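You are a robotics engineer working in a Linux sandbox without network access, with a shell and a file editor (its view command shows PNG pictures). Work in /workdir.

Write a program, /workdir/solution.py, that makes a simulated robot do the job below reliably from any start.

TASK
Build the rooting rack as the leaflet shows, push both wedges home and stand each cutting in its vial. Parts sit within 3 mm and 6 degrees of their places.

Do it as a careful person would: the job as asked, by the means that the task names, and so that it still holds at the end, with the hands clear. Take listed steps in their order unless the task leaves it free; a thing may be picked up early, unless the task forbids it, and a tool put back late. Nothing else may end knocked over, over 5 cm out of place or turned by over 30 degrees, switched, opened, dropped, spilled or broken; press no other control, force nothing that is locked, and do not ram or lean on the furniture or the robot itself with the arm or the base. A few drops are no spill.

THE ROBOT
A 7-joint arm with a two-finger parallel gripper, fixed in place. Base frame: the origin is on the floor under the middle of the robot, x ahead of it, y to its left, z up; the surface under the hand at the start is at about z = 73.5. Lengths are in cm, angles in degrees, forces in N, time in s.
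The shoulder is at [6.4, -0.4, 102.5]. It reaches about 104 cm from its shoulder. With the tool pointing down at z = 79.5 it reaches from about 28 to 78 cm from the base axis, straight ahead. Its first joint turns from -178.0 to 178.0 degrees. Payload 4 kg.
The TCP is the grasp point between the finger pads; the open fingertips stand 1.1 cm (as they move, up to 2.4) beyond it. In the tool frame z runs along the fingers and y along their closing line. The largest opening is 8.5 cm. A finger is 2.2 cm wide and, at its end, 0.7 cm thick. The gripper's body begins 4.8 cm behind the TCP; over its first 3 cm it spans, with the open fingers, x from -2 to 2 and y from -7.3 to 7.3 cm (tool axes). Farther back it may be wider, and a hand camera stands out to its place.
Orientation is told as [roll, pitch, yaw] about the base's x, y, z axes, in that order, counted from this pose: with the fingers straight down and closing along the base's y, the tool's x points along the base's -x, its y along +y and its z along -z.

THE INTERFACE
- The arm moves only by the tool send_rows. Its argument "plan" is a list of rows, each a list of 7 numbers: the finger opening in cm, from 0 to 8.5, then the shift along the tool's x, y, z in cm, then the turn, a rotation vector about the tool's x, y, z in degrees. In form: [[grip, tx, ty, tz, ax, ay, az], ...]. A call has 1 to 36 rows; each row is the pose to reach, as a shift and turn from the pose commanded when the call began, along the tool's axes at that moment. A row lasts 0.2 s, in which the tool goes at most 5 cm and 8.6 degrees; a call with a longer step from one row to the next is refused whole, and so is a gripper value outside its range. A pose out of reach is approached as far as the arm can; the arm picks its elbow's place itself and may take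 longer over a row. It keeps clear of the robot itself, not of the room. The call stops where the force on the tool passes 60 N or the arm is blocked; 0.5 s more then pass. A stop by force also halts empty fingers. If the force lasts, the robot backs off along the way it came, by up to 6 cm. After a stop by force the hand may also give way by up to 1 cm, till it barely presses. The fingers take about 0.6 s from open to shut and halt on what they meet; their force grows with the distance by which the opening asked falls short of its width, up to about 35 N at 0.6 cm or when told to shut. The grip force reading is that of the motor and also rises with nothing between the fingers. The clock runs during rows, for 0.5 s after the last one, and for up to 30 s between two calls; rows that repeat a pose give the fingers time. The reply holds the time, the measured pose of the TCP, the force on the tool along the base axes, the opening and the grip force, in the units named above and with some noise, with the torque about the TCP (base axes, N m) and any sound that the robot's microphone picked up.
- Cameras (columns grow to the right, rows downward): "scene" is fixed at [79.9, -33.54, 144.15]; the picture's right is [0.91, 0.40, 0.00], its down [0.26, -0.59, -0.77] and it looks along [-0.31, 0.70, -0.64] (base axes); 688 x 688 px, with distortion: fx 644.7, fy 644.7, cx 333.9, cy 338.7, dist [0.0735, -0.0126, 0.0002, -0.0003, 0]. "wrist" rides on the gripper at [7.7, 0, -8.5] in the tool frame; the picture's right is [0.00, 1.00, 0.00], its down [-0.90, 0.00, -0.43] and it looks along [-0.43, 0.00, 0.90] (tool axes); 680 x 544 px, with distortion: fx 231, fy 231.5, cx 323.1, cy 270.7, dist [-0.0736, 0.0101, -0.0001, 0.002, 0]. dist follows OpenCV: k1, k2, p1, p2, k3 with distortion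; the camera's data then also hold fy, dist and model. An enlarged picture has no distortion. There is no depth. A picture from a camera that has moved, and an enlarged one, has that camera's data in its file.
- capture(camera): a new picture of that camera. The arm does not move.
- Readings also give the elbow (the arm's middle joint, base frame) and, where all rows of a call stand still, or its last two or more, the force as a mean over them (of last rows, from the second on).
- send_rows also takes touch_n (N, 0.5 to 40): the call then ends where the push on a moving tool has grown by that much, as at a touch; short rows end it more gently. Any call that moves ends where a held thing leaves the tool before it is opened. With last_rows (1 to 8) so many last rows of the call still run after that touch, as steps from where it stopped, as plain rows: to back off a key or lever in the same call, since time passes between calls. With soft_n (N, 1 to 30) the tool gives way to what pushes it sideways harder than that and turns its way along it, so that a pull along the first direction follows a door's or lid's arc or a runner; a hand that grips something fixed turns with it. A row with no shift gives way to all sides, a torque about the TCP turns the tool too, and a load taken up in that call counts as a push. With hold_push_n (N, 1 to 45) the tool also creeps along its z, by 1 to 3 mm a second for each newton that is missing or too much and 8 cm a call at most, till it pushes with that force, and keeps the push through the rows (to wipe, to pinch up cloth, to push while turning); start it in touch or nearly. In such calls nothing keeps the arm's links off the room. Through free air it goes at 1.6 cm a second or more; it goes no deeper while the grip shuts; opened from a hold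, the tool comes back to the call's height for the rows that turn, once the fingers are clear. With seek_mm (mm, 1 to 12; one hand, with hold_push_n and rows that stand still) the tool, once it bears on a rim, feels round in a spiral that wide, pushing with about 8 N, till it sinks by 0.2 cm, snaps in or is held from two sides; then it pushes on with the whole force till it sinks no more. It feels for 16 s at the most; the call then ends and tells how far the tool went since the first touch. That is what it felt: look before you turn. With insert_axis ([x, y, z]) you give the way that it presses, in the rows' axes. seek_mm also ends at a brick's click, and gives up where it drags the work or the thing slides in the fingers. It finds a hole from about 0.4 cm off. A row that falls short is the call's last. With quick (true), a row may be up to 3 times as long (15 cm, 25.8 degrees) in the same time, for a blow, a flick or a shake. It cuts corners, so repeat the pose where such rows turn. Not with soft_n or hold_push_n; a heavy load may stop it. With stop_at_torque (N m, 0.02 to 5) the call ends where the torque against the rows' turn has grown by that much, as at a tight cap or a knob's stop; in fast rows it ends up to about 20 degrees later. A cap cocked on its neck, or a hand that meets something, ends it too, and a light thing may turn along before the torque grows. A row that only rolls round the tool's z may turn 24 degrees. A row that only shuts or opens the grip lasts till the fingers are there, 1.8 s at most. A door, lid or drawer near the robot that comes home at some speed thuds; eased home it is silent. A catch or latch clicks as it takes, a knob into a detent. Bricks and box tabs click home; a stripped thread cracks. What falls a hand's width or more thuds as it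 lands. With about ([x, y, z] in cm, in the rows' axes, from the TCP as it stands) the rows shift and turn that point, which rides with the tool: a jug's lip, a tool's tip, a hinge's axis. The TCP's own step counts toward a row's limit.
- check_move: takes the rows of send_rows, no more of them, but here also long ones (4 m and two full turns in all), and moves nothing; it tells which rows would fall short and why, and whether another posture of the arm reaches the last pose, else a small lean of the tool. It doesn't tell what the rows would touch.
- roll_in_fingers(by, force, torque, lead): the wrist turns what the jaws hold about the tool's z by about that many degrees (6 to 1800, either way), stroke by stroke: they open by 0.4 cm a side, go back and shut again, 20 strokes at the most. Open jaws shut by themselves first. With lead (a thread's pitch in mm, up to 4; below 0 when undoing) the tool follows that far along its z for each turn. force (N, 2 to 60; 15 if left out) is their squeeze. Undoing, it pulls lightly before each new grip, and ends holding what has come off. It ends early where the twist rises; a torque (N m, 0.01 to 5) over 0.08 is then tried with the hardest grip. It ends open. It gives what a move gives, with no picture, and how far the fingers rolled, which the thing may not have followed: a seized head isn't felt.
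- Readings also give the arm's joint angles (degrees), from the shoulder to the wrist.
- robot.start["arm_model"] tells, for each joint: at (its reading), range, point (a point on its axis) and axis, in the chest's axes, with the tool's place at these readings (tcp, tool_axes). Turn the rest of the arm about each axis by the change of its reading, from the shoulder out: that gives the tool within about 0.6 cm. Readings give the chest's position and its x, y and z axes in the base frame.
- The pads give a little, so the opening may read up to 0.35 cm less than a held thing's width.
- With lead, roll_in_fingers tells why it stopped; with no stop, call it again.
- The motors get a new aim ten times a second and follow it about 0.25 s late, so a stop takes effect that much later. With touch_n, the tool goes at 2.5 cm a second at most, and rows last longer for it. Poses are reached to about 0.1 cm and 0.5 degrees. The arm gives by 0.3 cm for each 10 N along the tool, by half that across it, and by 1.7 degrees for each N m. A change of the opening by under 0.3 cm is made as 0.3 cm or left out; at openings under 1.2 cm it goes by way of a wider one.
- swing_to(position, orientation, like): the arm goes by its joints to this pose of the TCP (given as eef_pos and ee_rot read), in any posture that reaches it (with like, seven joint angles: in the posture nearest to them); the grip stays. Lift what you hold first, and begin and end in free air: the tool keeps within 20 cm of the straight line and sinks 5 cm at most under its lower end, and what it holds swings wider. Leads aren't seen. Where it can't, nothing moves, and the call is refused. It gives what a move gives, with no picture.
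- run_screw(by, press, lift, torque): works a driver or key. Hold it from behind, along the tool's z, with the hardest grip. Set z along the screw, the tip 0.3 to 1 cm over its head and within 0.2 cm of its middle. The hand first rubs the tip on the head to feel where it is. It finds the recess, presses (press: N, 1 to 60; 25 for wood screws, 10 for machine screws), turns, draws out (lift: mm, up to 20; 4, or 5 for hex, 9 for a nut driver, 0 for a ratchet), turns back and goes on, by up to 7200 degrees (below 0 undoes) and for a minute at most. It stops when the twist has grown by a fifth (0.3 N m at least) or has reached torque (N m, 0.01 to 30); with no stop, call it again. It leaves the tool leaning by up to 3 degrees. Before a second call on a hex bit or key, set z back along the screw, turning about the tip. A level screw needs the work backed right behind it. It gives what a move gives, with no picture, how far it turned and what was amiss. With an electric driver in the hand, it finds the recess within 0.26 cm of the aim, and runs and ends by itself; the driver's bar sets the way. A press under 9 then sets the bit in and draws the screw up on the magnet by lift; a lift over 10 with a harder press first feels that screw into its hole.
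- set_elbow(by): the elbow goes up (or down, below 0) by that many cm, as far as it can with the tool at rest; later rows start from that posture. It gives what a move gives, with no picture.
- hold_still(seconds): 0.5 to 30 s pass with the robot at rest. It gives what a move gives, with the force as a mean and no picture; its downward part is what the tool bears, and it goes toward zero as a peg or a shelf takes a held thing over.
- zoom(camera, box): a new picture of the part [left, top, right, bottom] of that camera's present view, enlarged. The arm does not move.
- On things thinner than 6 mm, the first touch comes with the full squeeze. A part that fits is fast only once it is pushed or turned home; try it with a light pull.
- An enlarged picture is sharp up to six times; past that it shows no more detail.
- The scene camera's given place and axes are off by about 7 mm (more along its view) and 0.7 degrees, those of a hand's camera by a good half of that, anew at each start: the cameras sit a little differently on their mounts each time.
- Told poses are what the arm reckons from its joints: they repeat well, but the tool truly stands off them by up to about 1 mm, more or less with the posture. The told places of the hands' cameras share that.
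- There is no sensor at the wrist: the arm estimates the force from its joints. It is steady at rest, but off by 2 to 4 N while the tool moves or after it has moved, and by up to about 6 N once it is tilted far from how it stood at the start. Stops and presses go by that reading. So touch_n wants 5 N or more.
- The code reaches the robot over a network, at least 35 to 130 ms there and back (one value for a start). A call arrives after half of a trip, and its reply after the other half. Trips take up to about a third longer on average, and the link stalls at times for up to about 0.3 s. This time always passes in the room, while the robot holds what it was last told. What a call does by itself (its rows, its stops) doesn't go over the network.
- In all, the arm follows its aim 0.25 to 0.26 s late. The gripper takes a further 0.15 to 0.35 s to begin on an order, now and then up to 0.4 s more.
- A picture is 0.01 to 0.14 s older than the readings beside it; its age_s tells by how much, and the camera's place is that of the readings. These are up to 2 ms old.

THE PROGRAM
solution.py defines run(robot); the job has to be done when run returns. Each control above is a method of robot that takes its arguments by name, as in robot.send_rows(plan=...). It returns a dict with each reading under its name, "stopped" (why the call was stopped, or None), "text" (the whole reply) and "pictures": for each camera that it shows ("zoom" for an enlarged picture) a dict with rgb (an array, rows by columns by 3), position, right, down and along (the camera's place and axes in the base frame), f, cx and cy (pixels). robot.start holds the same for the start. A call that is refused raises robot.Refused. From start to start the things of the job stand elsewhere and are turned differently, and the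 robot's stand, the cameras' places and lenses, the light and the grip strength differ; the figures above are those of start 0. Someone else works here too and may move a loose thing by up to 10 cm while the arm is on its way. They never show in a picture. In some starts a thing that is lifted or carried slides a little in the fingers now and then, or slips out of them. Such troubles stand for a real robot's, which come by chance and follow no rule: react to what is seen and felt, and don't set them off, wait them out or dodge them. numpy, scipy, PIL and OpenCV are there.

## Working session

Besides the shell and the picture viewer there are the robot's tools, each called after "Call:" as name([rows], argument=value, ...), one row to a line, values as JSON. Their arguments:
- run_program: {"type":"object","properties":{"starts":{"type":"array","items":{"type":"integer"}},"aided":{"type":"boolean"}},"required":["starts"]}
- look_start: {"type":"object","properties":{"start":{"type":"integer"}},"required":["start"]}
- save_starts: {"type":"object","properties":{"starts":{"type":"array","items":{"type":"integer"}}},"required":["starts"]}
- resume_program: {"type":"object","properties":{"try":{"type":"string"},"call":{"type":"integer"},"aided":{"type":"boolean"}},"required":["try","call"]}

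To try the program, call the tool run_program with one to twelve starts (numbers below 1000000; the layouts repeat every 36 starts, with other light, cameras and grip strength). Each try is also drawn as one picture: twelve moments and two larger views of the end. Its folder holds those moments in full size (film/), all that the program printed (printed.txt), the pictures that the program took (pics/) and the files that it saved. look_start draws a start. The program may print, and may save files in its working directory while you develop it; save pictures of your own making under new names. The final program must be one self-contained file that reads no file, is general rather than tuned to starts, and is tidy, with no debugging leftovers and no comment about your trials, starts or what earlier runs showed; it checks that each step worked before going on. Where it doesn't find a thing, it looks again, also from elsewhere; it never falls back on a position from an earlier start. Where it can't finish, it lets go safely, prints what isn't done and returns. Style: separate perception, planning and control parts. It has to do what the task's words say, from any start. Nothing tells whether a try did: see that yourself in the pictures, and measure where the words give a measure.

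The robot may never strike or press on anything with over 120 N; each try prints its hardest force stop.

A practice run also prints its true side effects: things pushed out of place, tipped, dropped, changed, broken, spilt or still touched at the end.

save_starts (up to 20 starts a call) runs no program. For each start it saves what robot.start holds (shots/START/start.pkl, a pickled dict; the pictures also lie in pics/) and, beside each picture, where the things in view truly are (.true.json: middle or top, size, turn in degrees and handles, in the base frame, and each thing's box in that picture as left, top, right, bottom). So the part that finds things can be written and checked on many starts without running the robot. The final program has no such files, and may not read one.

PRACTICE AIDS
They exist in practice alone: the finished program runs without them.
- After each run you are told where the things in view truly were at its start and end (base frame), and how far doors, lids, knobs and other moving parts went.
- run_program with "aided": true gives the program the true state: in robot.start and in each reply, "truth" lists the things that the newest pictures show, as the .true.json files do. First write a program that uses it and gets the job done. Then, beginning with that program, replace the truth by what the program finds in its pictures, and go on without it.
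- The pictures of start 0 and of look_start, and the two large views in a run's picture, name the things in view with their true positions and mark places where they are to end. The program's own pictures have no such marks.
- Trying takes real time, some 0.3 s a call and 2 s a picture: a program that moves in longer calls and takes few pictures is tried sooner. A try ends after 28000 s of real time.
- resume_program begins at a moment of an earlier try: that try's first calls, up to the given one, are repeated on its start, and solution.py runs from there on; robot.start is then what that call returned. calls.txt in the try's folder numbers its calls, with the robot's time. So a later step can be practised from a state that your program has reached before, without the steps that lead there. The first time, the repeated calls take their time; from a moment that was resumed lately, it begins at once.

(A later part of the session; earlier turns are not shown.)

```bash
cd /workdir; cat src/60_job.py src/50_scout.py
```

```text
# ==================================================================================================
# Control: picking, placing and fitting
# ==================================================================================================

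TOUCH = 8.0     # N; a push that counts as a touch
SQUEEZE = 1.0   # by so much the opening asked falls short of the width of a hard part
PARKED = leaning((0, -16, 32), 90, -25)

# Where to aim after each miss: along the hand camera's line of sight, which it judges worst,
# and across it.
FEELERS = 0.12 * np.array([(0, 0), (0, 0), (1, 0), (-1, 0), (0, 1), (0, -1)])


def rocked(stroke):
    """Shifts along a stroke that go up and down through the play of a wedge in its slot.

    A wedge that rubs all the way drags the loose rack along.
    """
    rows = np.arange(29)
    heights = 0.1 * np.cos(np.pi * rows / 3) * np.minimum(1, (28 - rows) / 5)
    return np.outer(np.minimum(1, rows / 21), stroke) + np.outer(heights, Z)


def feed_path(entry):
    """The offsets from its goal that a part passes on its way into a seat."""
    length, out = norm(entry), unit(entry)
    to_go = [length + 0.3]
    if not out[2]:
        return to_go[0] * out + 0.05 * Z + rocked(-to_go[0] * out)
    while to_go[-1] > -0.08:
        is_free = 1.6 < to_go[-1] < length - 0.5
        to_go.append(max(-0.08, to_go[-1] - (0.4 if is_free else 0.12)))
    return np.outer(to_go, out)


class Hand:
    """Carries out transfers, checking each step by sight and touch."""

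    def __init__(self, arm, bench, scout, planner):
        self.arm, self.bench, self.scout, self.planner = arm, bench, scout, planner
        self.move = None            # the transfer whose part is in the fingers
        self.target = np.eye(4)     # the tool pose that the hand is making for

    @property
    def load(self):
        return [self.move.part] if self.move else []

    def points(self):
        """The hand and what it holds, in the tool frame."""
        held = [apply(inv(self.move.grasp), part.kind.shape.skin) for part in self.load]
        return np.vstack([hand_skin(round(self.arm.width, 1)), *held])

    def over(self, tool, posture):
        """The pose raised till hand and load are clear of everything loose, and its posture."""
        tool = shift(max(0, ABOVE_VIALS - apply(tool, self.points())[:, 2].min()) * Z) @ tool
        postures, reached = self.arm.kinematics.follow(tool[None], posture[None])
        return tool if reached[0] else self.arm.kinematics.forward(postures)[0][0], postures[0]

    def rise(self):
        self.arm.glide(self.over(self.arm.aim, self.arm.joints)[0], 3.0)

    def go_over(self, tool, posture, offset=0 * Z):
        self.target = tool
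        posture = self.over(shift(offset) @ tool, posture)[1]
        self.arm.travel(posture, self.points(), self.bench.obstacles(*self.load))

    def lower(self, tool):
        """Goes straight to a pose near things; nothing should be met on the way."""
        if self.arm.glide(tool, touch_n=TOUCH) or gap(self.arm.tool, tool)[0] > 0.5:
            raise Hindered("the hand was held up")

    def reach(self, part, grasp, width, posture):
        """Brings the hand to a pose given in a part's frame, looking at the part on the way."""
        def tool():
            if self.planner.room((part.pose @ grasp)[None], hand_sweep(width), [part])[0] < 0.06:
                raise Setback(f"no room for the fingers at the {part.kind.name}")
            return part.pose @ grasp

        self.arm.grip(width and width + PLAY)
        self.go_over(part.pose @ grasp, posture, 3.5 * Z)
        self.scout.check_around(self.scout.confirm(part), part)
        if self.arm.tool[2, 3] > tool()[2, 3] + 5:
            self.lower(shift(2.5 * Z) @ tool())
            self.scout.confirm(part)
        self.lower(tool())

    def nudge(self, push):
        arm, part = self.arm, push.part
        self.reach(part, push.tool, 0, push.posture)
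        arm.glide(shift(push.stroke) @ arm.aim, 0.3, touch_n=6)
        arm.glide(shift(-0.3 * unit(push.stroke)) @ arm.aim)
        part.pose = push.goal
        part.lose()
        self.rise()

    def pick(self, move):
        arm, part = self.arm, move.part
        self.reach(part, move.grasp, move.width, move.pick)
        if part.kind.is_soft:
            arm.grip_gently(move.width)
        else:
            arm.grip(max(0, move.width - SQUEEZE))
        give = 0.9 if part.kind.is_soft else 0.5
        if not (arm.feels_something and -0.3 < move.width - arm.width < give):
            arm.grip(move.width + PLAY)
            part.lose()
            raise Hindered(f"the {part.kind.name} was not gripped")
        self.move, arm.hold = move, "light" if part.kind.is_soft else "firm"
        part.lose()
        arm.glide(shift(1.5 * Z) @ arm.aim, 0.5)
        self.rise()

    def let_go(self):
        arm, move, self.move = self.arm, self.move, None
        arm.grip(move.width + PLAY)
        arm.glide(arm.aim @ shift(0, 0, -3), 1.0)

    def replan(self):
        """Finds a way on with the grasp that the hand has, or else one to put the load down."""
        self.move = self.planner.onward(self.move) or self.planner.retreat(self.move)

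    def give_back(self, reason):
        self.move = self.planner.retreat(self.move)
        raise Setback(f"the {self.move.part.kind.name} {reason}")

    def adopt(self, grasp):
        """Takes over the grasp as it was measured, and plans anew if the load has slid."""
        move = self.move
        if grasp is None:
            self.scout.elusive.add(move.part)
            if move.seat:
                self.give_back("cannot be made out in the fingers")
            return
        (distance, angle), move.grasp = gap(move.grasp, grasp), grasp
        if distance > 0.5 or angle > 4:
            self.replan()
            raise Setback(f"the {move.part.kind.name} has slid in the fingers")

    def seen_grasp(self):
        region = [apply(self.arm.tool @ inv(self.move.grasp), self.move.part.kind.shape.skin)]
        views = self.scout.sight(region) + self.scout.sight(region, "scene")[1:]
        return self.scout.in_hand(views, self.move)

    def has_load(self):
        """Whether the load is still in the fingers; a light hold is not always felt."""
        return (self.arm.feels_something
                or self.arm.hold == "light" and self.seen_grasp() is not None)

    def set_down(self):
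        arm, move = self.arm, self.move
        self.go_over(move.goal @ move.grasp, move.place)
        self.adopt(self.seen_grasp())
        self.lower(shift(2.0 * Z) @ move.goal @ move.grasp)
        arm.glide(move.goal @ move.grasp, 0.2, touch_n=6)
        self.let_go()
        move.part.pose = move.goal
        if move.is_retreat:  # it may not have been held as it seemed
            move.part.lose()
        self.rise()

    def gauge(self, place):
        """Looks at the load at its seat; gives the grasp, the way to go and the line of sight."""
        arm, move = self.arm, self.move
        views = self.scout.at_rack(move.seat, move.part, arm.tool @ inv(move.grasp))
        grasp = self.scout.in_hand(views, move)
        pose = inv(self.bench.base) @ arm.tool @ inv(move.grasp if grasp is None else grasp)
        return grasp, (pose - place)[:3, 3] @ unit(move.seat.entry), views[0].eye - arm.tool[:3, 3]

    def feed(self, tools, pushes):
        """Follows tool poses till a touch; pushes on down from one that may only be a rub."""
        for _ in range(pushes):
            if not self.arm.trace(tools, touch_n=6):
                return
            below = [tool for tool in tools if tool[2, 3] < self.arm.tool[2, 3] - 0.05]
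            if not 2 < len(below) < len(tools) - 1:
                return
            tools = below

    def find_socket(self, place, grasp, to_go):
        """Swings a vial about its hole in the rail till its foot enters the socket.

        Drawn back through the rail, it would lift the frame off the base.
        """
        move, hole = self.move, (RAIL_SEAT + 0.5 - SOCKET_FLOOR) * Z
        for feeler in FEELERS[1:]:
            if to_go < 0.85 or grasp is None or gap(grasp, move.grasp)[1] > 8:
                return
            move.grasp = grasp
            swung = self.bench.base @ place @ twist([*hole, *15 * feeler, 0]) @ shift(-hole)
            self.feed([swung @ shift(offset) @ grasp for offset in feed_path(to_go * Z)], 3)
            grasp, to_go, _ = self.gauge(place)

    def slide_in(self, place):
        """Feeds the load into its seat, by sight and till a touch."""
        arm, move, entry = self.arm, self.move, self.move.seat.entry
        length, out = norm(entry), unit(entry)

        def tool_at(offset):
            return self.bench.base @ shift(offset) @ place @ move.grasp

        self.lower(tool_at(entry + 0.8 * out + 0.25 * Z))
        grasp, _, sight = self.gauge(place)
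        across = unit(np.cross(out, sight))
        for feeler in FEELERS:
            self.adopt(grasp)
            path = feed_path(entry) + feeler @ [np.cross(out, across), across]
            arm.glide(tool_at(path[0]), 0.5)
            self.feed([*map(tool_at, path[1:])], 4 if out[2] else 1)
            grasp, to_go, _ = self.gauge(place)
            if move.part.kind is VIALS and to_go < length - 0.9:
                return self.find_socket(place, grasp, to_go)
            if to_go < (0.45 if out[2] else 0.8):
                return
            back = self.bench.base[:3, :3] @ out * max(1.5, length + 0.8 - to_go)
            arm.trace([shift(offset) @ arm.aim for offset in rocked(back)])
            grasp, _, _ = self.gauge(place)
        self.give_back("would not go in")

    def fit(self):
        """Takes the load to its seat and lets go of it there."""
        move, seat, part = self.move, self.move.seat, self.move.part
        place = inv(self.bench.base) @ move.goal
        part.hints = part.hints[0], move.goal
        self.go_over(move.goal @ move.grasp, move.place, seat.entry + Z)
        self.adopt(self.seen_grasp())
        self.slide_in(place)
        self.let_go()
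        self.scout.check_seated(seat, part, place)
        self.rise()

    def press_home(self, seat, part):
        """Squeezes a started wedge and its cheek together, which leaves the rack where it is."""
        arm, way = self.arm, (part.pose - self.bench.base @ seat.pose)[:3, 3] * (1, 1, 0)
        width = LOCKED + (round(norm(way), 1) if norm(way) > 0.8 else 0.2)
        plan = self.planner.pressing(seat, part, width)
        if plan is None:
            raise Setback("no room for the fingers at the wedge")
        arm.grip(width + PLAY)
        self.go_over(*plan, -4 * plan[0][:3, 2])
        self.lower(shift(way / 2) @ plan[0])
        arm.glide(plan[0], 0.2)
        arm.grip(LOCKED - SQUEEZE)
        is_home = -0.4 < arm.width - LOCKED < 0.1
        arm.grip(LOCKED + PLAY)
        arm.glide(arm.aim @ shift(0, 0, -4))
        self.scout.check_seated(seat, part, seat.pose)
        if not is_home:
            raise Setback("the wedge did not go home")

    def recover(self, setback=None):
        """Gets the hand back into free air after a setback, and steers clear of the same again."""
        with suppress(Setback):
            if self.move and not self.has_load():
                self.let_go()
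            self.rise()
        if isinstance(setback, Hindered):
            self.planner.shunned.append(self.target)
            if self.move:
                self.replan()

    def withdraw(self):
        """Puts down whatever is in the fingers, and takes the hand well away."""
        arm = self.arm
        for _ in range(4):
            with suppress(Setback):
                self.recover()
                if self.move:
                    self.move = self.planner.retreat(self.move)
                    self.set_down()
                self.go_over(arm.aim, arm.joints, 8 * Z)
                points, solids = self.points(), self.bench.obstacles()
                return arm.travel(lookout(arm.kinematics, PARKED, points, solids), points, solids)


# ==================================================================================================
# The job
# ==================================================================================================

ATTEMPTS = 24   # transfers and setbacks that one seat may take


class Job:
    def __init__(self, robot):
        self.arm, self.bench, self.seats = Arm(robot), Bench(), []
        self.scout = Scout(self.arm, self.bench)
        self.planner = Planner(self.arm, self.bench)
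        self.hand = Hand(self.arm, self.bench, self.scout, self.planner)
        self.unfound = []   # what the last search did not turn up

    def begin(self, seat):
        """Takes up the part that has to move next, or pushes it free."""
        bench = self.bench
        if bench.lost() != self.unfound or not bench.known(seat.kind):
            self.scout.search(is_repeat=bench.lost() == self.unfound)
            self.unfound = bench.lost()
        for part in bench.known(seat.kind):
            if seat.takes(bench.base, part.pose):
                if seat.kind is WEDGES:
                    self.hand.press_home(seat, part)
                return bench.accept(seat, part)
        move = self.planner.next_move(seat)
        if move is None:
            for part in bench.known(seat.kind):
                part.lose()
            raise Setback(f"no {seat.kind.name} is to be had")
        return self.hand.nudge(move) if isinstance(move, Nudge) else self.hand.pick(move)

    def step(self, seat):
        if not self.hand.move:
            self.begin(seat)
        if self.hand.move:
            self.hand.fit() if self.hand.move.seat else self.hand.set_down()

    def fill(self, seat):
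        for _ in range(ATTEMPTS):
            if seat.part:
                return
            try:
                self.step(seat)
            except Setback as setback:
                print(f"{seat.name}: {setback}")
                self.hand.recover(setback)
        if not seat.part:
            raise GiveUp(f"the {seat.name} could not be fitted")

    def complete(self, seats):
        """Fills the seats in their order, and again any that a part has left meanwhile."""
        for _ in range(5):
            for seat in seats:
                self.fill(seat)
            for seat in seats:
                if seat.kind in (WEDGES, *CUTTINGS.values()) and not self.scout.is_still_in(seat):
                    print(f"{seat.name}: it has worked loose")
                    seat.part.fitted, seat.part = False, None
            if all(seat.part for seat in seats):
                return
        raise GiveUp("the parts will not stay in")

    def build(self):
        self.seats, self.unfound = rack_seats(self.scout.survey()), self.bench.lost()
        self.complete([seat for seat in self.seats if seat.kind in (CHEEKS, SLATES, RAILS, WEDGES)])
        self.complete(self.seats)

    def run(self):
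        try:
            self.build()
        except (GiveUp, Setback, self.arm.robot.Refused) as reason:
            print(f"Giving up: {reason}.")
        finally:
            if self.seats:
                self.hand.withdraw()
        undone = ", ".join(seat.name for seat in self.seats if not seat.part) or "nothing"
        print("Not done:", undone if self.seats else "everything")


def run(robot):
    Job(robot).run()


# ==================================================================================================
# Perception with the arm's help: keeping track of the bench
# ==================================================================================================

# Where the hand stands, to which side of it the camera is, and how far the fingers lean.
SURVEY = [((20, -11, 22), 180, 12), ((-8, -11, 23), 180, 20), ((-39, -9, 22), 180, 5),
          ((-30, -8, 22), 90, -10), ((0, -5, 22), 90, -62), ((0, -8, 22), 90, -10),
          ((31, -8, 20), 90, -10), ((38, -9, 20), 0, 5), ((8, -11, 23), 0, 20),
          ((-22, -9, 22), 0, 12)]
FAR_SIDE = [((x, 8, 22), 90, -25) for x in span(34)]
UNSEEN_LEAFLET = box(span(50), (0, 40), (-1, 0)).moved(shift(0, 10, 0) @ LEAFLET_LEAN)


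class Scout:
    """Takes pictures and brings the bench up to date with them."""

    def __init__(self, arm, bench):
        self.arm, self.bench, self.searches = arm, bench, 0
        self.elusive = set()    # parts that seemed gone, and turned out not to be

    def tour(self, stops, solids):
        """Wrist views from those of the stops that the arm can get to."""
        arm, views = self.arm, []
        arm.grip(8.5)
        skin = hand_skin(arm.opening)
        for stop in stops if arm.joints[6] > 0 else stops[::-1]:
            with suppress(Hindered):
                arm.travel(lookout(arm.kinematics, leaning(*stop), skin, solids), skin, solids)
                views.append(arm.look())
        return views

    def get_bearings(self):
        """Locates the board and calibrates both cameras; gives the wrist views that did it."""
        arm = self.arm
        pictures = arm.robot.start["pictures"]
        views = [arm.view(picture, camera) for camera, picture in pictures.items()]
        for _ in range(3):
            arm.set_board(np.eye(4))
            arm.set_board(guess_board([arm.locate(view) for view in views]))
            afar = self.sight([shift(x, -7, 0)[:3, 3] + span(np.array([13, 12, 0]))
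                               for x in (-24, 0, 24)], "scene")
            tour = self.tour(SURVEY, [BLANKET.swollen(2.0), UNSEEN_LEAFLET])
            board, _ = fit_pose(tour, LANDMARKS, np.eye(4), (1.2, 1.2, 0.4, 0, 0, 1.2))
            arm.set_board(arm.board @ board)
            board, mount, support = calibrate([arm.locate(view) for view in tour])
            if support > 0.6:
                arm.set_board(arm.board @ board)
                arm.mount_errors.update(wrist=mount, scene=scene_mount([*map(arm.locate, afar)]))
                return [*map(arm.locate, tour)]
            views += [*tour, afar[0]]
        raise GiveUp("the work board was not found")

    def survey(self):
        """Finds board, leaflet and parts; gives the order of the cuttings on the leaflet."""
        bench, views = self.bench, self.get_bearings()
        bench.reference = board_colour(views)
        bench.leaflet, _ = find_leaflet(views, bench.reference)
        self.find_lost(views)
        for distance in (0, 4, -4):
            order = read_leaflet(views, bench.leaflet)
            if order:
                return order
            x, y, _ = bench.leaflet[:3, 3]
            views += self.tour([((x + distance, y - 12, 17), 90, -55)], bench.obstacles())
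        raise GiveUp("the leaflet could not be read")

    def find_lost(self, views):
        """Looks in the views for every part whose whereabouts are unknown."""
        bench = self.bench
        finder = Finder(views, bench.reference, bench.hiders())
        finder.discount("glass", moved(LEAFLET.solids, bench.leaflet))
        for part in bench.parts:
            finder.discount(part.kind.colours[0][0], part.solids)
        behind_leaflet = box(span(22), (-1, 40), (-2, 30)).moved(
            frame(bench.leaflet[:3, 3], Z, bench.leaflet[:3, 0]))
        for part in bench.lost():
            kind, hiders = part.kind, bench.hiders()
            solids = [behind_leaflet, *OFF_TABLE, *hiders,
                      *(solid for other in bench.parts for solid in other.solids)]
            twins = [other.pose for other in bench.of([kind]) if other.pose is not None]
            hints = [hint for hint in part.hints if all(gap(hint, twin)[0] > 2 for twin in twins)]
            pose, sure = best_fit([finder.find(kind, solids, hiders),
                                   *(finder.near(kind, hint, hiders) for hint in hints)])
            enough, plenty = (0.25, 0.35) if kind is VIALS else (0.32, 0.55)
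            if part.hints and sure < plenty:
                pose, sure = max((pose, sure), finder.askew(kind, solids, hiders, hints),
                                 key=lambda found: np.nan_to_num(found[1]))
            if sure > enough:
                self.note_found(part, lettering_up(views, pose, hiders) if kind is SLATES else pose)
                finder.discount(kind.colours[0][0], part.solids)

    def note_found(self, part, pose):
        """A part that turns up just where it was keeps what is known about it."""
        for way in [pose, pose @ END_FOR_END] if part.kind is VIALS else [pose]:
            if part.hints and gap(way, part.hints[0])[0] < 0.6:
                part.pose = way
                return self.elusive.add(part)
        part.pose, part.evidence = pose, 0.02 if pose[2, 2] < 0.95 else 1.0

    def review(self, views, parts):
        """Checks that loose parts still show where they were; tells whether all do."""
        for part in parts:
            if colour_share(views, part, self.bench.reference, self.bench.hiders(part)) < 0.1:
                part.lose()
        return all(part.pose is not None for part in parts)

    def search(self, is_repeat):
        """Looks over the table again, each time from other places, and farther after a failure."""
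        self.searches += 1
        aside = 3 * heading(137 * self.searches) + self.searches % 3 * Z
        stops = [stop for stop in SURVEY if stop[2] > -45] + (FAR_SIDE if is_repeat else [])
        views = self.tour([(place + aside, *stance) for place, *stance in stops],
                          self.bench.obstacles())
        self.review(views, self.bench.known())
        self.find_lost(views)

    def sight(self, regions, camera="wrist"):
        """A wide view, and an enlarged one of each set of points."""
        wide = self.arm.look(camera)
        return [wide, *(self.arm.zoom(wide, points) for points in regions)]

    def check_around(self, view, part):
        """Makes sure that nothing near the hand has been moved, maybe into its way."""
        near = [other for other in self.bench.known() if other not in {part, *self.elusive}
                and norm((other.points.mean(0) - self.arm.tool[:3, 3])[:2]) < 20]
        if not self.review([view], near):
            raise Setback("something close by is not where it was")

    def bears_out(self, views, part, pose, support):
        """Whether edges and colour agree, as far as they are in view, that the part is there."""
        if part in self.elusive:
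            return not support < 0.22
        bench = self.bench
        share = colour_share(views, Part(part.kind, pose), bench.reference, bench.hiders(part))
        return not (support < 0.33 or share < 0.1)

    def mouth_known(self, views, part, pose):
        """The pose, but end for end if more has spoken for that in a vial that was found lying."""
        if part.kind is VIALS and part.evidence < 0.5:
            part.evidence += right_way_round(views, pose, self.bench.hiders(part))
            if part.evidence < 0:
                pose, part.evidence = pose @ END_FOR_END, -part.evidence
        return pose

    def confirm(self, part):
        """Takes a close look at a loose part and corrects its pose; gives the wide view."""
        views, hiders = self.sight([part.points]), self.bench.hiders(part)
        pose, support = best_fit(settle_pose(views, part.kind, part.pose, reach, yaw, hiders)
                                 for reach, yaw in ((0.3, 4), (0.1, 1), (1.0, 12)))
        if part.kind is WEDGES:
            rival = best_fit(settle_pose(views, part.kind, other, 0.5, 6, hiders)
                             for other in other_rests(part.kind, pose))
            if rival[1] > max(0.55, support + 0.1):
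                pose, support = rival
        pose = self.mouth_known(views[1:], part, pose)
        distance, angle = gap(pose, part.pose)
        if not self.bears_out(views, part, pose, support):
            part.lose()
            raise Setback(f"the {part.kind.name} is not where it was")
        part.pose = pose
        if distance > 1.0 or angle > 15:
            raise Setback(f"the {part.kind.name} lies otherwise than it seemed")
        return views[0]

    def in_hand(self, views, move):
        """How the tool stands to the part between its fingers; None if that cannot be made out."""
        tool, part = self.arm.tool, move.part
        squash = self.arm.width / move.width if part.kind.is_soft else 1
        flattened = tool @ np.diag([1, squash, 1, 1])
        pose, support = held_pose(views, part.kind.shape, flattened @ inv(move.grasp),
                                  tool @ shift(1.3 * Z), self.bench.hiders(part))
        if support < (0.15 if part in self.elusive else 0.26):
            return None
        return twist(untwist(inv(self.mouth_known(views[1:], part, pose)) @ flattened))

    def follow_rack(self, views, about, load):
        """Corrects the pose of the rack, which stands loose, if it has clearly shifted."""
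        bench = self.bench
        by, support = best_fit(
            fit_pose(views, bench.rack_top(), np.eye(4), (reach, reach, 0, 0, 0, yaw),
                     bench.hiders() + load, about) for reach, yaw in ((0.15, 0.4), (0.8, 3)))
        distance, angle = gap(about, by @ about)
        if support > 0.35 and (distance > 0.2 or angle > 0.5):
            bench.move_rack(by)

    def at_rack(self, seat, part, pose):
        """Views of a part at a seat from both cameras, each trued to the rack as it shows there."""
        bench, middle = self.bench, self.bench.base @ seat.pose
        load = [solid.swollen(0.1) for solid in moved(part.kind.shape.opaque, pose)]
        regions = [apply(middle, mouth + span(np.full(3, 3.5))) for mouth in seat.mouths]
        views = self.sight(regions) + self.sight(regions, "scene")[1:]
        self.follow_rack(views, middle, load)
        for view in views:
            across = frame(middle[:3, 3], np.mean(regions, (0, 1)) - view.eye, view.camera[:3, 0])
            seen, support = fit_pose([view], bench.rack_top(), np.eye(4), (0.1, 0.1, 0, 0, 0, 0),
                                     bench.hiders() + load, across)
            if support > 0.35:
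                view.camera = inv(seen) @ view.camera
        return views

    def check_seated(self, seat, part, place):
        """Measures a part that should be at a place on the base."""
        bench = self.bench
        views = self.at_rack(seat, part, bench.base @ place)
        spread = np.array([0.08, 0.08, 0.08, 0.6, 0.6, 0.6 if part.kind.turns else 0])

        def fit(pose, scale, **search):
            return fit_pose(views, part.kind.shape, pose, scale * spread, bench.hiders(part),
                            **search)

        fits = [fit(bench.base @ place, scale, trust=100) for scale in (1, 7)]
        if part.kind is SLATES:  # it can come to rest on an end of its slot
            fits.append(fit(fit(bench.base @ place, 7, trust=5, guesses=400)[0], 1, trust=100))
        if part.kind is WEDGES:  # it can slide a long way back
            fits += [fit(bench.base @ seat.pose @ shift(-back * X), 5, trust=20)
                     for back in (0.8, 1.6, 2.4)]
        part.pose, support = best_fit(fits)
        if not self.bears_out(views, part, part.pose, support):
            part.lose()
        if part.pose is None or not seat.takes(bench.base, part.pose):
            raise Setback(f"the {part.kind.name} does not sit in its place")

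    def is_still_in(self, seat):
        """Takes a fresh look at a part that a jolt could have shaken out of its seat."""
        if seat.kind is not WEDGES:
            return self.review([self.arm.look(), self.arm.look("scene")], [seat.part])
        self.tour([((1.2 * seat.pose[0, 3], -8, 20), 90, -35)], self.bench.obstacles())
        with suppress(Setback):
            self.check_seated(seat, seat.part, seat.pose)
            return (inv(self.bench.base @ seat.pose) @ seat.part.pose)[0, 3] > -0.12
        return False
```

```bash
cd /workdir; cat src/24_finding.py; cat dev/log.py dev/st.py
```

```text
# ==================================================================================================
# Perception: finding loose parts
# ==================================================================================================

# Ranges of log(green / red), log(blue / green) and log(brightness), all relative to the board.
PALETTE = {"purple": ((-0.8, -0.08), (0.24, 2), (-2, 1)),
           "green": ((0.22, 2), (-2, -0.12), (-2, 1)),
           "red": ((-3, -0.52), (-0.2, 1), (-2, 1)),
           "yellow": ((-0.16, 0.12), (-3, -0.42), (-1, 1)),
           "wood": ((-0.42, -0.14), (-0.6, -0.13), (-0.8, 1)),
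           "shaded wood": ((-0.42, -0.22), (-0.65, -0.33), (-0.8, 0.1)),
           "walnut": ((-0.45, -0.12), (-0.17, 0.18), (-2, -0.12)),
           "slate": ((-0.14, 0.04), (0.06, 0.26), (-2, -0.2))}
BOARD_TILES = [box((x - 0.2, x + 11.2), (y - 0.2, y + 11), (-0.1, 0))
               for x in range(*BOARD_X, 11) for y in np.linspace(*BOARD_Y, 3, endpoint=False)]
LEVELS, CELL, SLICE = (0.4, 1.0, 1.6, 4.0, 7.0, 10.0), 0.4, 0.5


def board_colour(views):
    ground = ground_grid(BOARD_X, BOARD_Y, 0, 1.5).reshape(-1, 3)
    return np.median(np.vstack([sample(view.rgb, view.project(ground))[
        view.shows(ground, LANDMARKS.solids)] for view in views]), 0)


def colour_map(view, colour, reference):
    """How much each pixel is of the colour, from 0 to 1."""
    smooth = cv2.GaussianBlur(view.rgb, (0, 0), 0.7)
    light = np.log((smooth + 4) / (reference + 4), dtype=np.float32)
    hues = light[..., 1] - light[..., 0], light[..., 2] - light[..., 1], light.max(2)
    if colour == "glass":  # a streak that is greener than what lies behind it
        behind = cv2.morphologyEx(hues[0], cv2.MORPH_OPEN, np.ones((51, 51)))
        board = view.silhouette(BOARD_TILES) > view.silhouette([BASE.solids[0].swollen(-0.1)])
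        behind[board] = np.maximum(behind[board], 0)
        return np.clip((hues[0] - behind - 0.03) / 0.05, 0, 1) * (hues[0] < 0.3) * (hues[1] > -0.2)
    inside = [np.minimum(hue - low, high - hue) for hue, (low, high) in zip(hues, PALETTE[colour])]
    share = np.clip(0.5 + np.min(inside, 0) / 0.06, 0, 1)
    return np.maximum(share, hues[2] < -1.1) if colour == "walnut" else share  # black in the shade


def ground_height(points):
    return np.where(box(BOARD_X, BOARD_Y, span(99)).distance(points) < 0, 0.0, TABLE_Z)


class Finder:
    """Finds parts in several views: their colours vote for places, their edges settle the pose."""

    def __init__(self, views, reference, hiders):
        self.views, self.reference = views, reference
        self.tall = [solid for solid in hiders if solid.pose[2, 3] > 2]
        self.ground = ground_grid((-56, 56), (-28, 36), 0, CELL)
        self.ground[..., 2] = ground_height(self.ground)
        self.maps, self.sights, self.layers = {}, {}, {}

    def colour_maps(self, colour):
        if colour not in self.maps:
            self.maps[colour] = [colour_map(view, colour, self.reference) for view in self.views]
        return self.maps[colour]

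    def layer(self, colour, level):
        """For each place at a height over the ground, the share of views that show the colour."""
        points = self.ground + level * Z
        if level not in self.sights:
            self.sights[level] = [
                (np.float32(view.project(points)),
                 view.shows(points, self.tall) * np.maximum(0, unit(view.eye - points)[..., 2]))
                for view in self.views]
        if (colour, level) not in self.layers:
            pixels, weights = zip(*self.sights[level])
            votes = sum(weight * sample(image, uv)
                        for image, uv, weight in zip(self.colour_maps(colour), pixels, weights))
            self.layers[colour, level] = np.float32(votes / (sum(weights) + 0.2))
        return self.layers[colour, level]

    def room(self, solids, level):
        """For each place at a height over the ground, how far off the solids are."""
        points = (self.ground + level * Z).reshape(-1, 1, 3)
        return clearance(points, solids, 0.3).reshape(self.ground.shape[:2])

    def votes(self, kind, rest, taken):
        """How well the colours agree with the kind resting like this, at each place."""
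        reach = CELL * np.ceil((np.abs(apply(rest, kind.shape.skin)[:, :2]).max() + 1.5) / CELL)
        patch, shares = ground_grid(span(reach), span(reach), 0, CELL), []
        for colour, solids in kind.colours:
            depth = np.stack([distance_from(moved(solids, rest), patch + z * Z) for z in LEVELS])
            inside = depth < 0
            around = (depth > 0.4) & (depth < 1.2) & inside.any((1, 2), keepdims=True)
            kernels = np.float32(inside / inside.sum() - 0.7 * around / around.sum())
            shares.append(sum(cv2.filter2D(self.layer(colour, z) * ~taken(z), -1, kernel)
                              for z, kernel in zip(LEVELS, kernels) if kernel.any()))
        return np.prod(np.maximum(shares, 0), 0) ** (1 / len(shares))

    def guesses(self, kind, solids):
        """The poses with most votes, in room that the solids leave free."""
        best, taken = [], lru_cache(lambda level: self.room(solids, level) < 0.2)
        for rest in (*kind.rests, *kind.tumbles):
            found, alike = [], kind.turns == 0 and rest[2, 2] > 0.9
            for yaw in [0] if alike else range(0, 360, 12):
                votes = self.votes(kind, turn(Z, yaw) @ rest, taken)
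                for _ in range(5 if alike else 1):
                    at = np.unravel_index(np.argmax(votes), votes.shape)
                    found.append((votes[at], shift(self.ground[at]) @ turn(Z, yaw) @ rest))
                    votes[norm(self.ground - self.ground[at], axis=2) < 1.2] = 0
            best += sorted(found, key=lambda guess: -guess[0])[:12 // len(kind.rests)]
        around = 1.2 * np.array([X, -X, Y, -Y])  # at the board's edge, it may rest on either level
        return [(votes, shift((height - ground_height(pose[:3, 3])) * Z) @ pose)
                for votes, pose in best if votes > 0.06
                for height in set(ground_height(pose[:3, 3] + around))]

    def find(self, kind, solids, hiders):
        """The likeliest pose of one more part of the kind, and how sure that is."""
        best = None, 0.0
        for _ in range(4):
            for votes, guess in self.guesses(kind, solids):
                pose, support = settle_pose(self.views, kind, guess, 0.35, 6, hiders)
                if support * votes ** 0.25 > best[1]:
                    best = pose, support * votes ** 0.25
                solids = solids + moved(kind.shape.solids, guess)  # this place has had its turn
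            if best[1] > 0.35:
                break
        return best

    def near(self, kind, pose, hiders):
        """The same for a part that may be close to a given pose, resting or not."""
        spread = 0.3, 0.3, 0.3, 4, 4, 4 if kind.turns else 0
        pose, support = fit_pose(self.views, kind.shape, pose, spread, hiders)
        share = colour_share(self.views, Part(kind, pose), self.reference, hiders)
        return pose, support * (0.6 if share < 0.1 else 1)

    def askew(self, kind, solids, hiders, hints):
        """The same for a part that has fallen onto something, and may lie at any slant."""
        for view, image in zip(self.views, self.colour_maps("wood")):
            table = view.silhouette(BOARD_TILES) == 0
            image[table] *= colour_map(view, "shaded wood", self.reference)[table].clip(0.3)
        self.discount("wood", hiders)
        swarm = Swarm(self, kind, solids)

        def fit(pose):
            for reach, tilt in (0.5, 10), (0.2, 3):
                spread = reach, reach, reach, tilt, tilt, tilt if kind.turns else 0
                pose, support = fit_pose(self.views, kind.shape, pose, spread, hiders,
                                         pose @ swarm.middle, guesses=60)
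            votes = swarm.votes(pose[None]).clip(0)[0]
            return pose, 0.8 * np.nan_to_num(support) * votes ** 0.25  # free poses fit too easily

        def variants(pose):
            return [pose @ swarm.middle @ turn(axis, angle) @ shift(slide) @ inv(swarm.middle)
                    for axis, angle in ((X, 0), (X, 180), (Y, 180), (X, 12), (X, -12))
                    for slide in (0 * X, X, -X, Z, -Z)]

        starts = [*swarm.leaders(), *(start for hint in hints for start in variants(hint))]
        pose, _ = max(map(fit, starts), key=lambda found: found[1])
        return max(map(fit, variants(pose)), key=lambda found: found[1])

    def discount(self, colour, solids):
        """Keeps what is known to be there from voting for something else."""
        for view, image in zip(self.views, self.colour_maps(colour)):
            image[view.silhouette([solid.swollen(0.2) for solid in solids]) > 0] *= 0.3
        self.layers = {key: layer for key, layer in self.layers.items() if key[0] != colour}


class Swarm:
    """Poses of any slant that lie on whatever is under them, and climb towards a kind's colours."""

    def __init__(self, finder, kind, solids):
        self.ground, self.random = finder.ground, np.random.default_rng(0)
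        self.middle = shift(kind.shape.skin.mean(0))
        self.skin = self.random.permutation(kind.shape.skin)[:100]
        levels = np.arange(SLICE / 2, 10, SLICE)
        self.cells = np.array([self.ground + z * Z for z in levels])
        free = np.array([finder.room(solids, z) > 0 for z in levels])
        self.floor = self.ground[..., 2] + SLICE * (~free).cumprod(0).sum(0)
        cloud = self.random.uniform(self.skin.min(0) - 1.5, self.skin.max(0) + 1.5, (20000, 3))
        self.probes = []
        for colour, bodies in kind.colours:
            depth = distance_from(bodies, cloud)
            self.probes.append((free * np.array([finder.layer(colour, z) for z in levels]),
                                cloud[depth < 0][:70], cloud[(depth > 0.4) & (depth < 1.2)][:90]))

    def cell(self, points):
        """The indices of the cells in which the points lie."""
        steps = np.rint((points - self.ground[0, 0]) / CELL).astype(int)
        row, column = (steps[..., 1 - axis].clip(0, self.floor.shape[axis] - 1) for axis in (0, 1))
        level = (points[..., 2] - self.ground[row, column, 2]) // SLICE
        return level.astype(int).clip(0, len(self.cells) - 1), row, column

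    def votes(self, poses):
        return np.min([volume[self.cell(carried(poses, inside))].mean(1)
                       - 0.7 * volume[self.cell(carried(poses, around))].mean(1)
                       for volume, inside, around in self.probes], 0)

    def leaders(self, count=400, broods=10):
        """The distinct poses that do best after some rounds of trial and error."""
        volume = self.probes[0][0]
        odds = (volume - 0.8 * ndimage.uniform_filter(volume, (1, 25, 25))).clip(1e-6).ravel() ** 3
        places = self.random.choice(self.cells.reshape(-1, 3), count, p=odds / odds.sum())
        poses = twist(np.c_[places, Rotation.random(count, self.random).as_rotvec(degrees=True)])
        for scale in np.geomspace(1.5, 0.25, 12):
            steps = self.random.normal(size=(count * broods, 6)) * scale * (1, 1, 1, 20, 20, 20)
            steps[::broods] = 0
            poses = poses.repeat(broods, 0) @ twist(steps)
            skins = carried(poses @ inv(self.middle), self.skin)
            poses[:, 2, 3] += (self.floor[self.cell(skins)[1:]] - skins[..., 2]).max(1)
            merits = self.votes(poses @ inv(self.middle)) - 0.03 * poses[:, 2, 3]
            fittest = broods * np.arange(count) + merits.reshape(count, broods).argmax(1)
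            poses = poses[fittest[np.argsort(-merits[fittest])]]
        leaders = []
        for pose in poses:
            if len(leaders) < 40 and all(max(np.divide(gap(pose, other), (1.2, 15))) > 1
                                         for other in leaders):
                leaders.append(pose)
        return leaders @ inv(self.middle)


def settle_pose(views, kind, pose, reach, yaw, hiders):
    """Fits a resting part that is expected within a reach and a yaw of the given pose."""
    (height, tilt), axis = kind.slack, pose[:3, 2]
    upright = abs(axis[2]) > 0.9
    axes = frame((pose @ kind.shape.solids[0].pose)[:3, 3], Z, pose[:3, 0] if upright else axis)
    spread = np.array([reach, reach, height, tilt, tilt, yaw], float)
    if kind.turns == 0:
        spread[5 if upright else 3] = 0
    pose, support = fit_pose(views, kind.shape, pose, spread, hiders, axes, guesses=40)
    body = apply(pose, kind.shape.solids[0].skin(0.3))
    sunk = ground_height(body.mean(0)) - body[:, 2].min()
    if height and sunk > 0.05:  # a single camera judges distance poorly
        spread[2] = 0
        return fit_pose(views, kind.shape, shift(sunk * Z) @ pose, spread, hiders, axes, guesses=40)
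    return pose, support


def other_rests(kind, pose):
    """The poses that can be mistaken for this one from afar: any rest, at the same place."""
    middle, level_axis = kind.shape.skin.mean(0), pose[:3, np.argmin(np.abs(pose[2, :3]))]
    place = apply(pose, middle) * (1, 1, 0)
    for rest, yaw in itertools.product((*kind.rests, *kind.tumbles), range(0, 360, 90)):
        turned = turn(Z, bearing(level_axis) + yaw) @ rest
        yield shift(place + ground_height(place) * Z - apply(turned, middle) * (1, 1, 0)) @ turned


def right_way_round(views, pose, hiders):
    """How much better the ends of a vial fit than they would the other way round."""
    spread = 0.08, 0.08, 0.15, 0.4, 0.4, 0
    as_is, reversed_ = (fit_pose(views, VIAL_ENDS, way, spread, hiders, way @ shift(5.5 * Z))[1]
                        for way in (pose, pose @ END_FOR_END))
    return np.nan_to_num(as_is - reversed_)


def lettering_up(views, pose, hiders):
    """A slate's pose, turned so that the pale band lies where the lettering belongs."""
    def paleness(way):
        band = apply(way, LETTERING.skin(0.3))
        solids = [*hiders, SLATE.solids[0].swollen(-0.05).moved(way)]
        greys = np.vstack([sample(view.rgb, view.project(band))[view.shows(band, solids)]
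                           for view in views])
        return greys.mean() if len(greys) else np.nan

    pose = max(pose, pose @ UPSIDE_DOWN, key=paleness)
    return pose if pose[0, 0] > 0 else pose @ turn(Z, 180)


def held_pose(views, shape, expected, pads, hiders):
    """Fits a gripped part, which may have slid along the pads and swung between them."""
    def fit(pose, reach, swing, **search):
        return fit_pose(views, shape, pose, (reach, 0.1, reach, 0.3, swing, 0.3), hiders, pads,
                        **search)

    def refined(pose):
        pose, support = fit(pose, 0.12, 1, trust=100)
        count = sum(len(visible_pieces(view, shape, pose, hiders)) for view in views)
        return np.nan_to_num(support - 0.28) * count, support, pose

    def bar(*rivals):  # the less plausible a pose, the more it has to show
        return 3 + 1.25 * max(0, *(rival[0] for rival in rivals))

    still, eased = refined(expected), refined(fit(expected, 0.25, 3, trust=30)[0])
    best, needed = eased if eased[0] > bar(still) else still, bar(still, eased)
    for swing, slide, aside in itertools.product((0, -15, 15, -30, 30, -48, 48), (0, 0.8, 1.6),
                                                 (0, -0.7, 0.7)):
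        if swing and (aside or best[1] > 0.62):
            continue
        start = pads @ shift(aside, 0, slide) @ turn(Y, swing) @ inv(pads) @ expected
        other = refined(fit(start, 0.5, 8, trust=15, guesses=300)[0])
        away = norm(apply(other[2], shape.skin) - apply(expected, shape.skin), axis=1).max()
        slid = (other[2] @ inv(expected) @ pads - pads)[:3, 3]  # things slide downwards
        astray = max(0, norm(slid[:2]) - 0.3) + max(0, slid[2] - 0.15)
        merit = other[0] - gap(other[2], expected)[1] / 8 - 8 * astray
        if merit > needed and away > 0.3:
            best, needed = other, merit
    return best[2], best[1]


def colour_share(views, part, reference, hiders):
    """How much of the place where a part should be shows its colour; NaN if that is out of view."""
    colour, solids = part.kind.colours[0]
    core = np.vstack([solid.swollen(-0.5 * solid.half).skin(0.4) for solid in solids])
    points = apply(part.pose, core)
    shares = np.concatenate([sample(colour_map(view, colour, reference), view.project(points))[
        view.shows(points, hiders)] for view in views])
    return shares.mean() if len(shares) > 0.6 * len(points) else np.nan




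# ---- development logging (not part of the final program) ----
import pickle, time, traceback, sys, copy
np.set_printoptions(suppress=True, linewidth=200, precision=2)
_LOG = open('log.txt', 'w'); _T0 = time.time(); _S = dict(n=0, job=None, truth=None); _FITS = []
def log(*a):
    print(f"#{_S['n']}", *a, file=_LOG, flush=True)
class _Spy:
    def __init__(self, robot): self._r = robot; self.start = robot.start; self.Refused = robot.Refused
    def __getattr__(self, name):
        f = getattr(self._r, name)
        def call(**k):
            try: r = f(**k)
            except self.Refused as e:
                log('REFUSED', name, str(e)[:150]); raise
            _S['n'] += 1
            for p in r.get('pictures', {}).values(): p['call'] = _S['n']; _S.setdefault('pics', []).append(_S['n'])
            if 'truth' in r and r.get('pictures'): _S['truth'] = r['truth']
            if 'eef_pos' in r:
                arm = _S['job'].arm; T = inv(arm.board) @ told_tool(r)
                snd = [l[:80] for l in r['text'].replace('heard: \n','heard: ').split('\n') if 'sound' in l or 'heard' in l]
                log(f"  {name[:5]} n{len(k.get('plan', []))}", {a: b for a, b in k.items() if a not in ('plan', 'position', 'orientation', 'like')} or '', f"t{r['t']:.0f}", T[:3, 3], 'F', np.round(arm.board[:3, :3].T @ r['force'], 1), 'g', r['grip_width'], r['grasp_force'], (r['stopped'] or '')[:70], *snd)
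            return r
        return call
_vi = View.__init__
def _view_init(self, picture, *a):
    _vi(self, picture, *a); self.call = picture.get('call', 0)
View.__init__ = _view_init
def _light(v):
    w = copy.copy(v); w.rgb = None; return w.__dict__
_fp = fit_pose
_NAMES = {id(globals()[n]): n for n in 'BASE CHEEK SLATE RAIL WEDGE VIAL CUTTING LEAFLET LANDMARKS'.split()}
def fit_pose(views, shape, pose, spread, hiders=(), axes=None, **k):
    out, s = _fp(views, shape, pose, spread, hiders, axes, **k)
    chain = [sys._getframe(i).f_code.co_name for i in (1, 2, 3, 4, 5)]
    if not {'find', 'held_pose', 'askew'} & set(chain):
        A = pose if axes is None else axes
        who = next(c for c in chain if c not in ('settle_pose', '<listcomp>', '<genexpr>', 'best_fit', '<lambda>', 'fit'))
        log(' fit', who, _NAMES.get(id(shape), 'rack'), [v.call for v in views][:4], untwist(inv(A) @ out @ inv(pose) @ A), f's{s:.2f}', 'at', out[:3, 3])
        _FITS.append(dict(who=who, shape=_NAMES.get(id(shape)) or shape.edges, views=[_light(v) for v in views], pose=pose, spread=spread, hiders=[(h.pose, h.half, h.is_round) for h in hiders], axes=axes, out=out, s=s, k=k))
    return out, s
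_hp = held_pose
def held_pose(views, shape, pose, A, hiders):
    out, s = _hp(views, shape, pose, A, hiders)
    log(' held', _NAMES.get(id(shape)), [v.call for v in views][:4], untwist(inv(A) @ out @ inv(pose) @ A), f's{s:.2f}', 'at', out[:3, 3])
    _FITS.append(dict(who='in_hand', shape=_NAMES.get(id(shape)), views=[_light(v) for v in views], pose=pose, spread=None, hiders=[(h.pose, h.half, h.is_round) for h in hiders], axes=A, out=out, s=s, k={}))
    return out, s
_ff = Finder.find
def _find(self, kind, *a):
    p, s = _ff(self, kind, *a); log(' found', kind.name, None if p is None else (p[:3, 3], p[:3, 2]), round(s, 2)); return p, s
Finder.find = _find
_nm = Planner.next_move
def _next(self, seat):
    m = _nm(self, seat)
    if isinstance(m, Nudge): log('PLAN nudge', m.part.kind.name, m.part.pose[:3, 3], m.stroke); return m
    f = m and bool(m.seat); tl = lambda T: round(angle_between(T[:3, 2], -Z))
    log('PLAN', seat.name, m and (m.part.kind.name, m.part.pose[:3, 3], '>', m.goal[:3, 3], f, m.width, tl(m.part.pose @ m.grasp), tl(m.goal @ m.grasp), round(m.cost, 1)))
    return m
Planner.next_move = _next
_st = Job.step
def _step(self, seat):
    b = self.bench
    if not self.hand.move: pickle.dump(dict(n=_S['n'], start={k: v for k, v in self.arm.robot.start.items() if k != 'pictures'}, board=self.arm.board, mount=self.arm.mount_errors, opening=self.arm.opening,
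                     base=b.base, leaflet=b.leaflet, reference=b.reference, parts=[(p.pose, p.fitted) for p in b.parts], order=[s.name.split()[0] for s in self.seats[-4:]],
                     seats=[b.parts.index(s.part) if s.part else None for s in self.seats]), open(f"state{_S['n']}.pkl", 'wb'))
    log('STEP', seat.name, 'real', round(time.time() - _T0))
    return _st(self, seat)
Job.step = _step
_cs = colour_share
def colour_share(views, part, *a):
    r = _cs(views, part, *a); log(' share', sys._getframe(1).f_code.co_name, part.kind.name, round(float(r), 2)); return r
_se = Scout.check_seated
def _seated(self, seat, part, place):
    try: _se(self, seat, part, place)
    finally: log('SEATED', seat.name, part.pose is not None and np.array(seat.miss(self.bench.base, part.pose)))
Scout.check_seated = _seated
def restore(robot, path):
    d = pickle.load(open(path, 'rb')); now = robot.start
    robot.start = d['start']
    job = _S['job'] = Job(robot); arm, b = job.arm, job.bench
    arm.reading, arm.mount_errors, arm.opening = now, d['mount'] if isinstance(d['mount'], dict) else dict(wrist=d['mount'], scene=np.eye(4)), d['opening']; arm.set_board(d['board'])
    b.base = d.get('base', np.eye(4))
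    b.leaflet, b.reference = d['leaflet'], d['reference']
    for p, (pose, fitted) in zip(b.parts, d['parts']): p.pose, p.fitted = pose, fitted
    job.seats = rack_seats(d['order'])
    for s, k in zip(job.seats, d['seats']): s.part = None if k is None else b.parts[k]
    _S['n'] = d['n']; arm.told_aim = told_tool(now)
    return job
def main(robot):
    job = _S['job'] = Job(robot); job.run()
_print = print
def print(*a, **k):
    _print(*a, **k)
    if 'file' not in k: log('PRINT', *a)
def run(robot):
    try: main(_Spy(robot))
    except Exception: print(traceback.format_exc()[-900:])
    pickle.dump(_FITS, open('fits.pkl', 'wb')); pickle.dump(_S.get('pics', []), open('piccalls.pkl', 'wb'))
    print('calls', _S['n'], 'real', round(time.time() - _T0), 't', _S['job'].arm.reading['t'])

def resume(robot, path):
    job = restore(robot, path)
    job.scout.survey = lambda: None; seats = job.seats; globals()['rack_seats'] = lambda o: seats
    if any(s.part for s in seats[6:]):
        whole = job.complete; job.complete = lambda ss: len(ss) > 6 and whole(ss)
    job.run()
_ask = Finder.askew
def _askew(self, kind, *a):
    p, s = _ask(self, kind, *a); log(' askew', kind.name, (p[:3, 3], p[:3, 2]), round(s, 2)); return p, s
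Finder.askew = _askew
from common import *
def state(path):
    d=pickle.load(open(path,'rb')); r=R(); r.start=d['start']; job=Job(r); arm,b=job.arm,job.bench
    arm.mount_errors=d['mount']; arm.set_board(d['board']); b.base=d['base']; b.leaflet,b.reference=d['leaflet'],d['reference']
    for p,(pose,fitted) in zip(b.parts,d['parts']): p.pose,p.fitted=pose,fitted
    job.seats=rack_seats(d['order'])
    for s,k in zip(job.seats,d['seats']): s.part=None if k is None else b.parts[k]
    return job
def tilt(T): return round(angle_between(T[:3,2],-Z))
```

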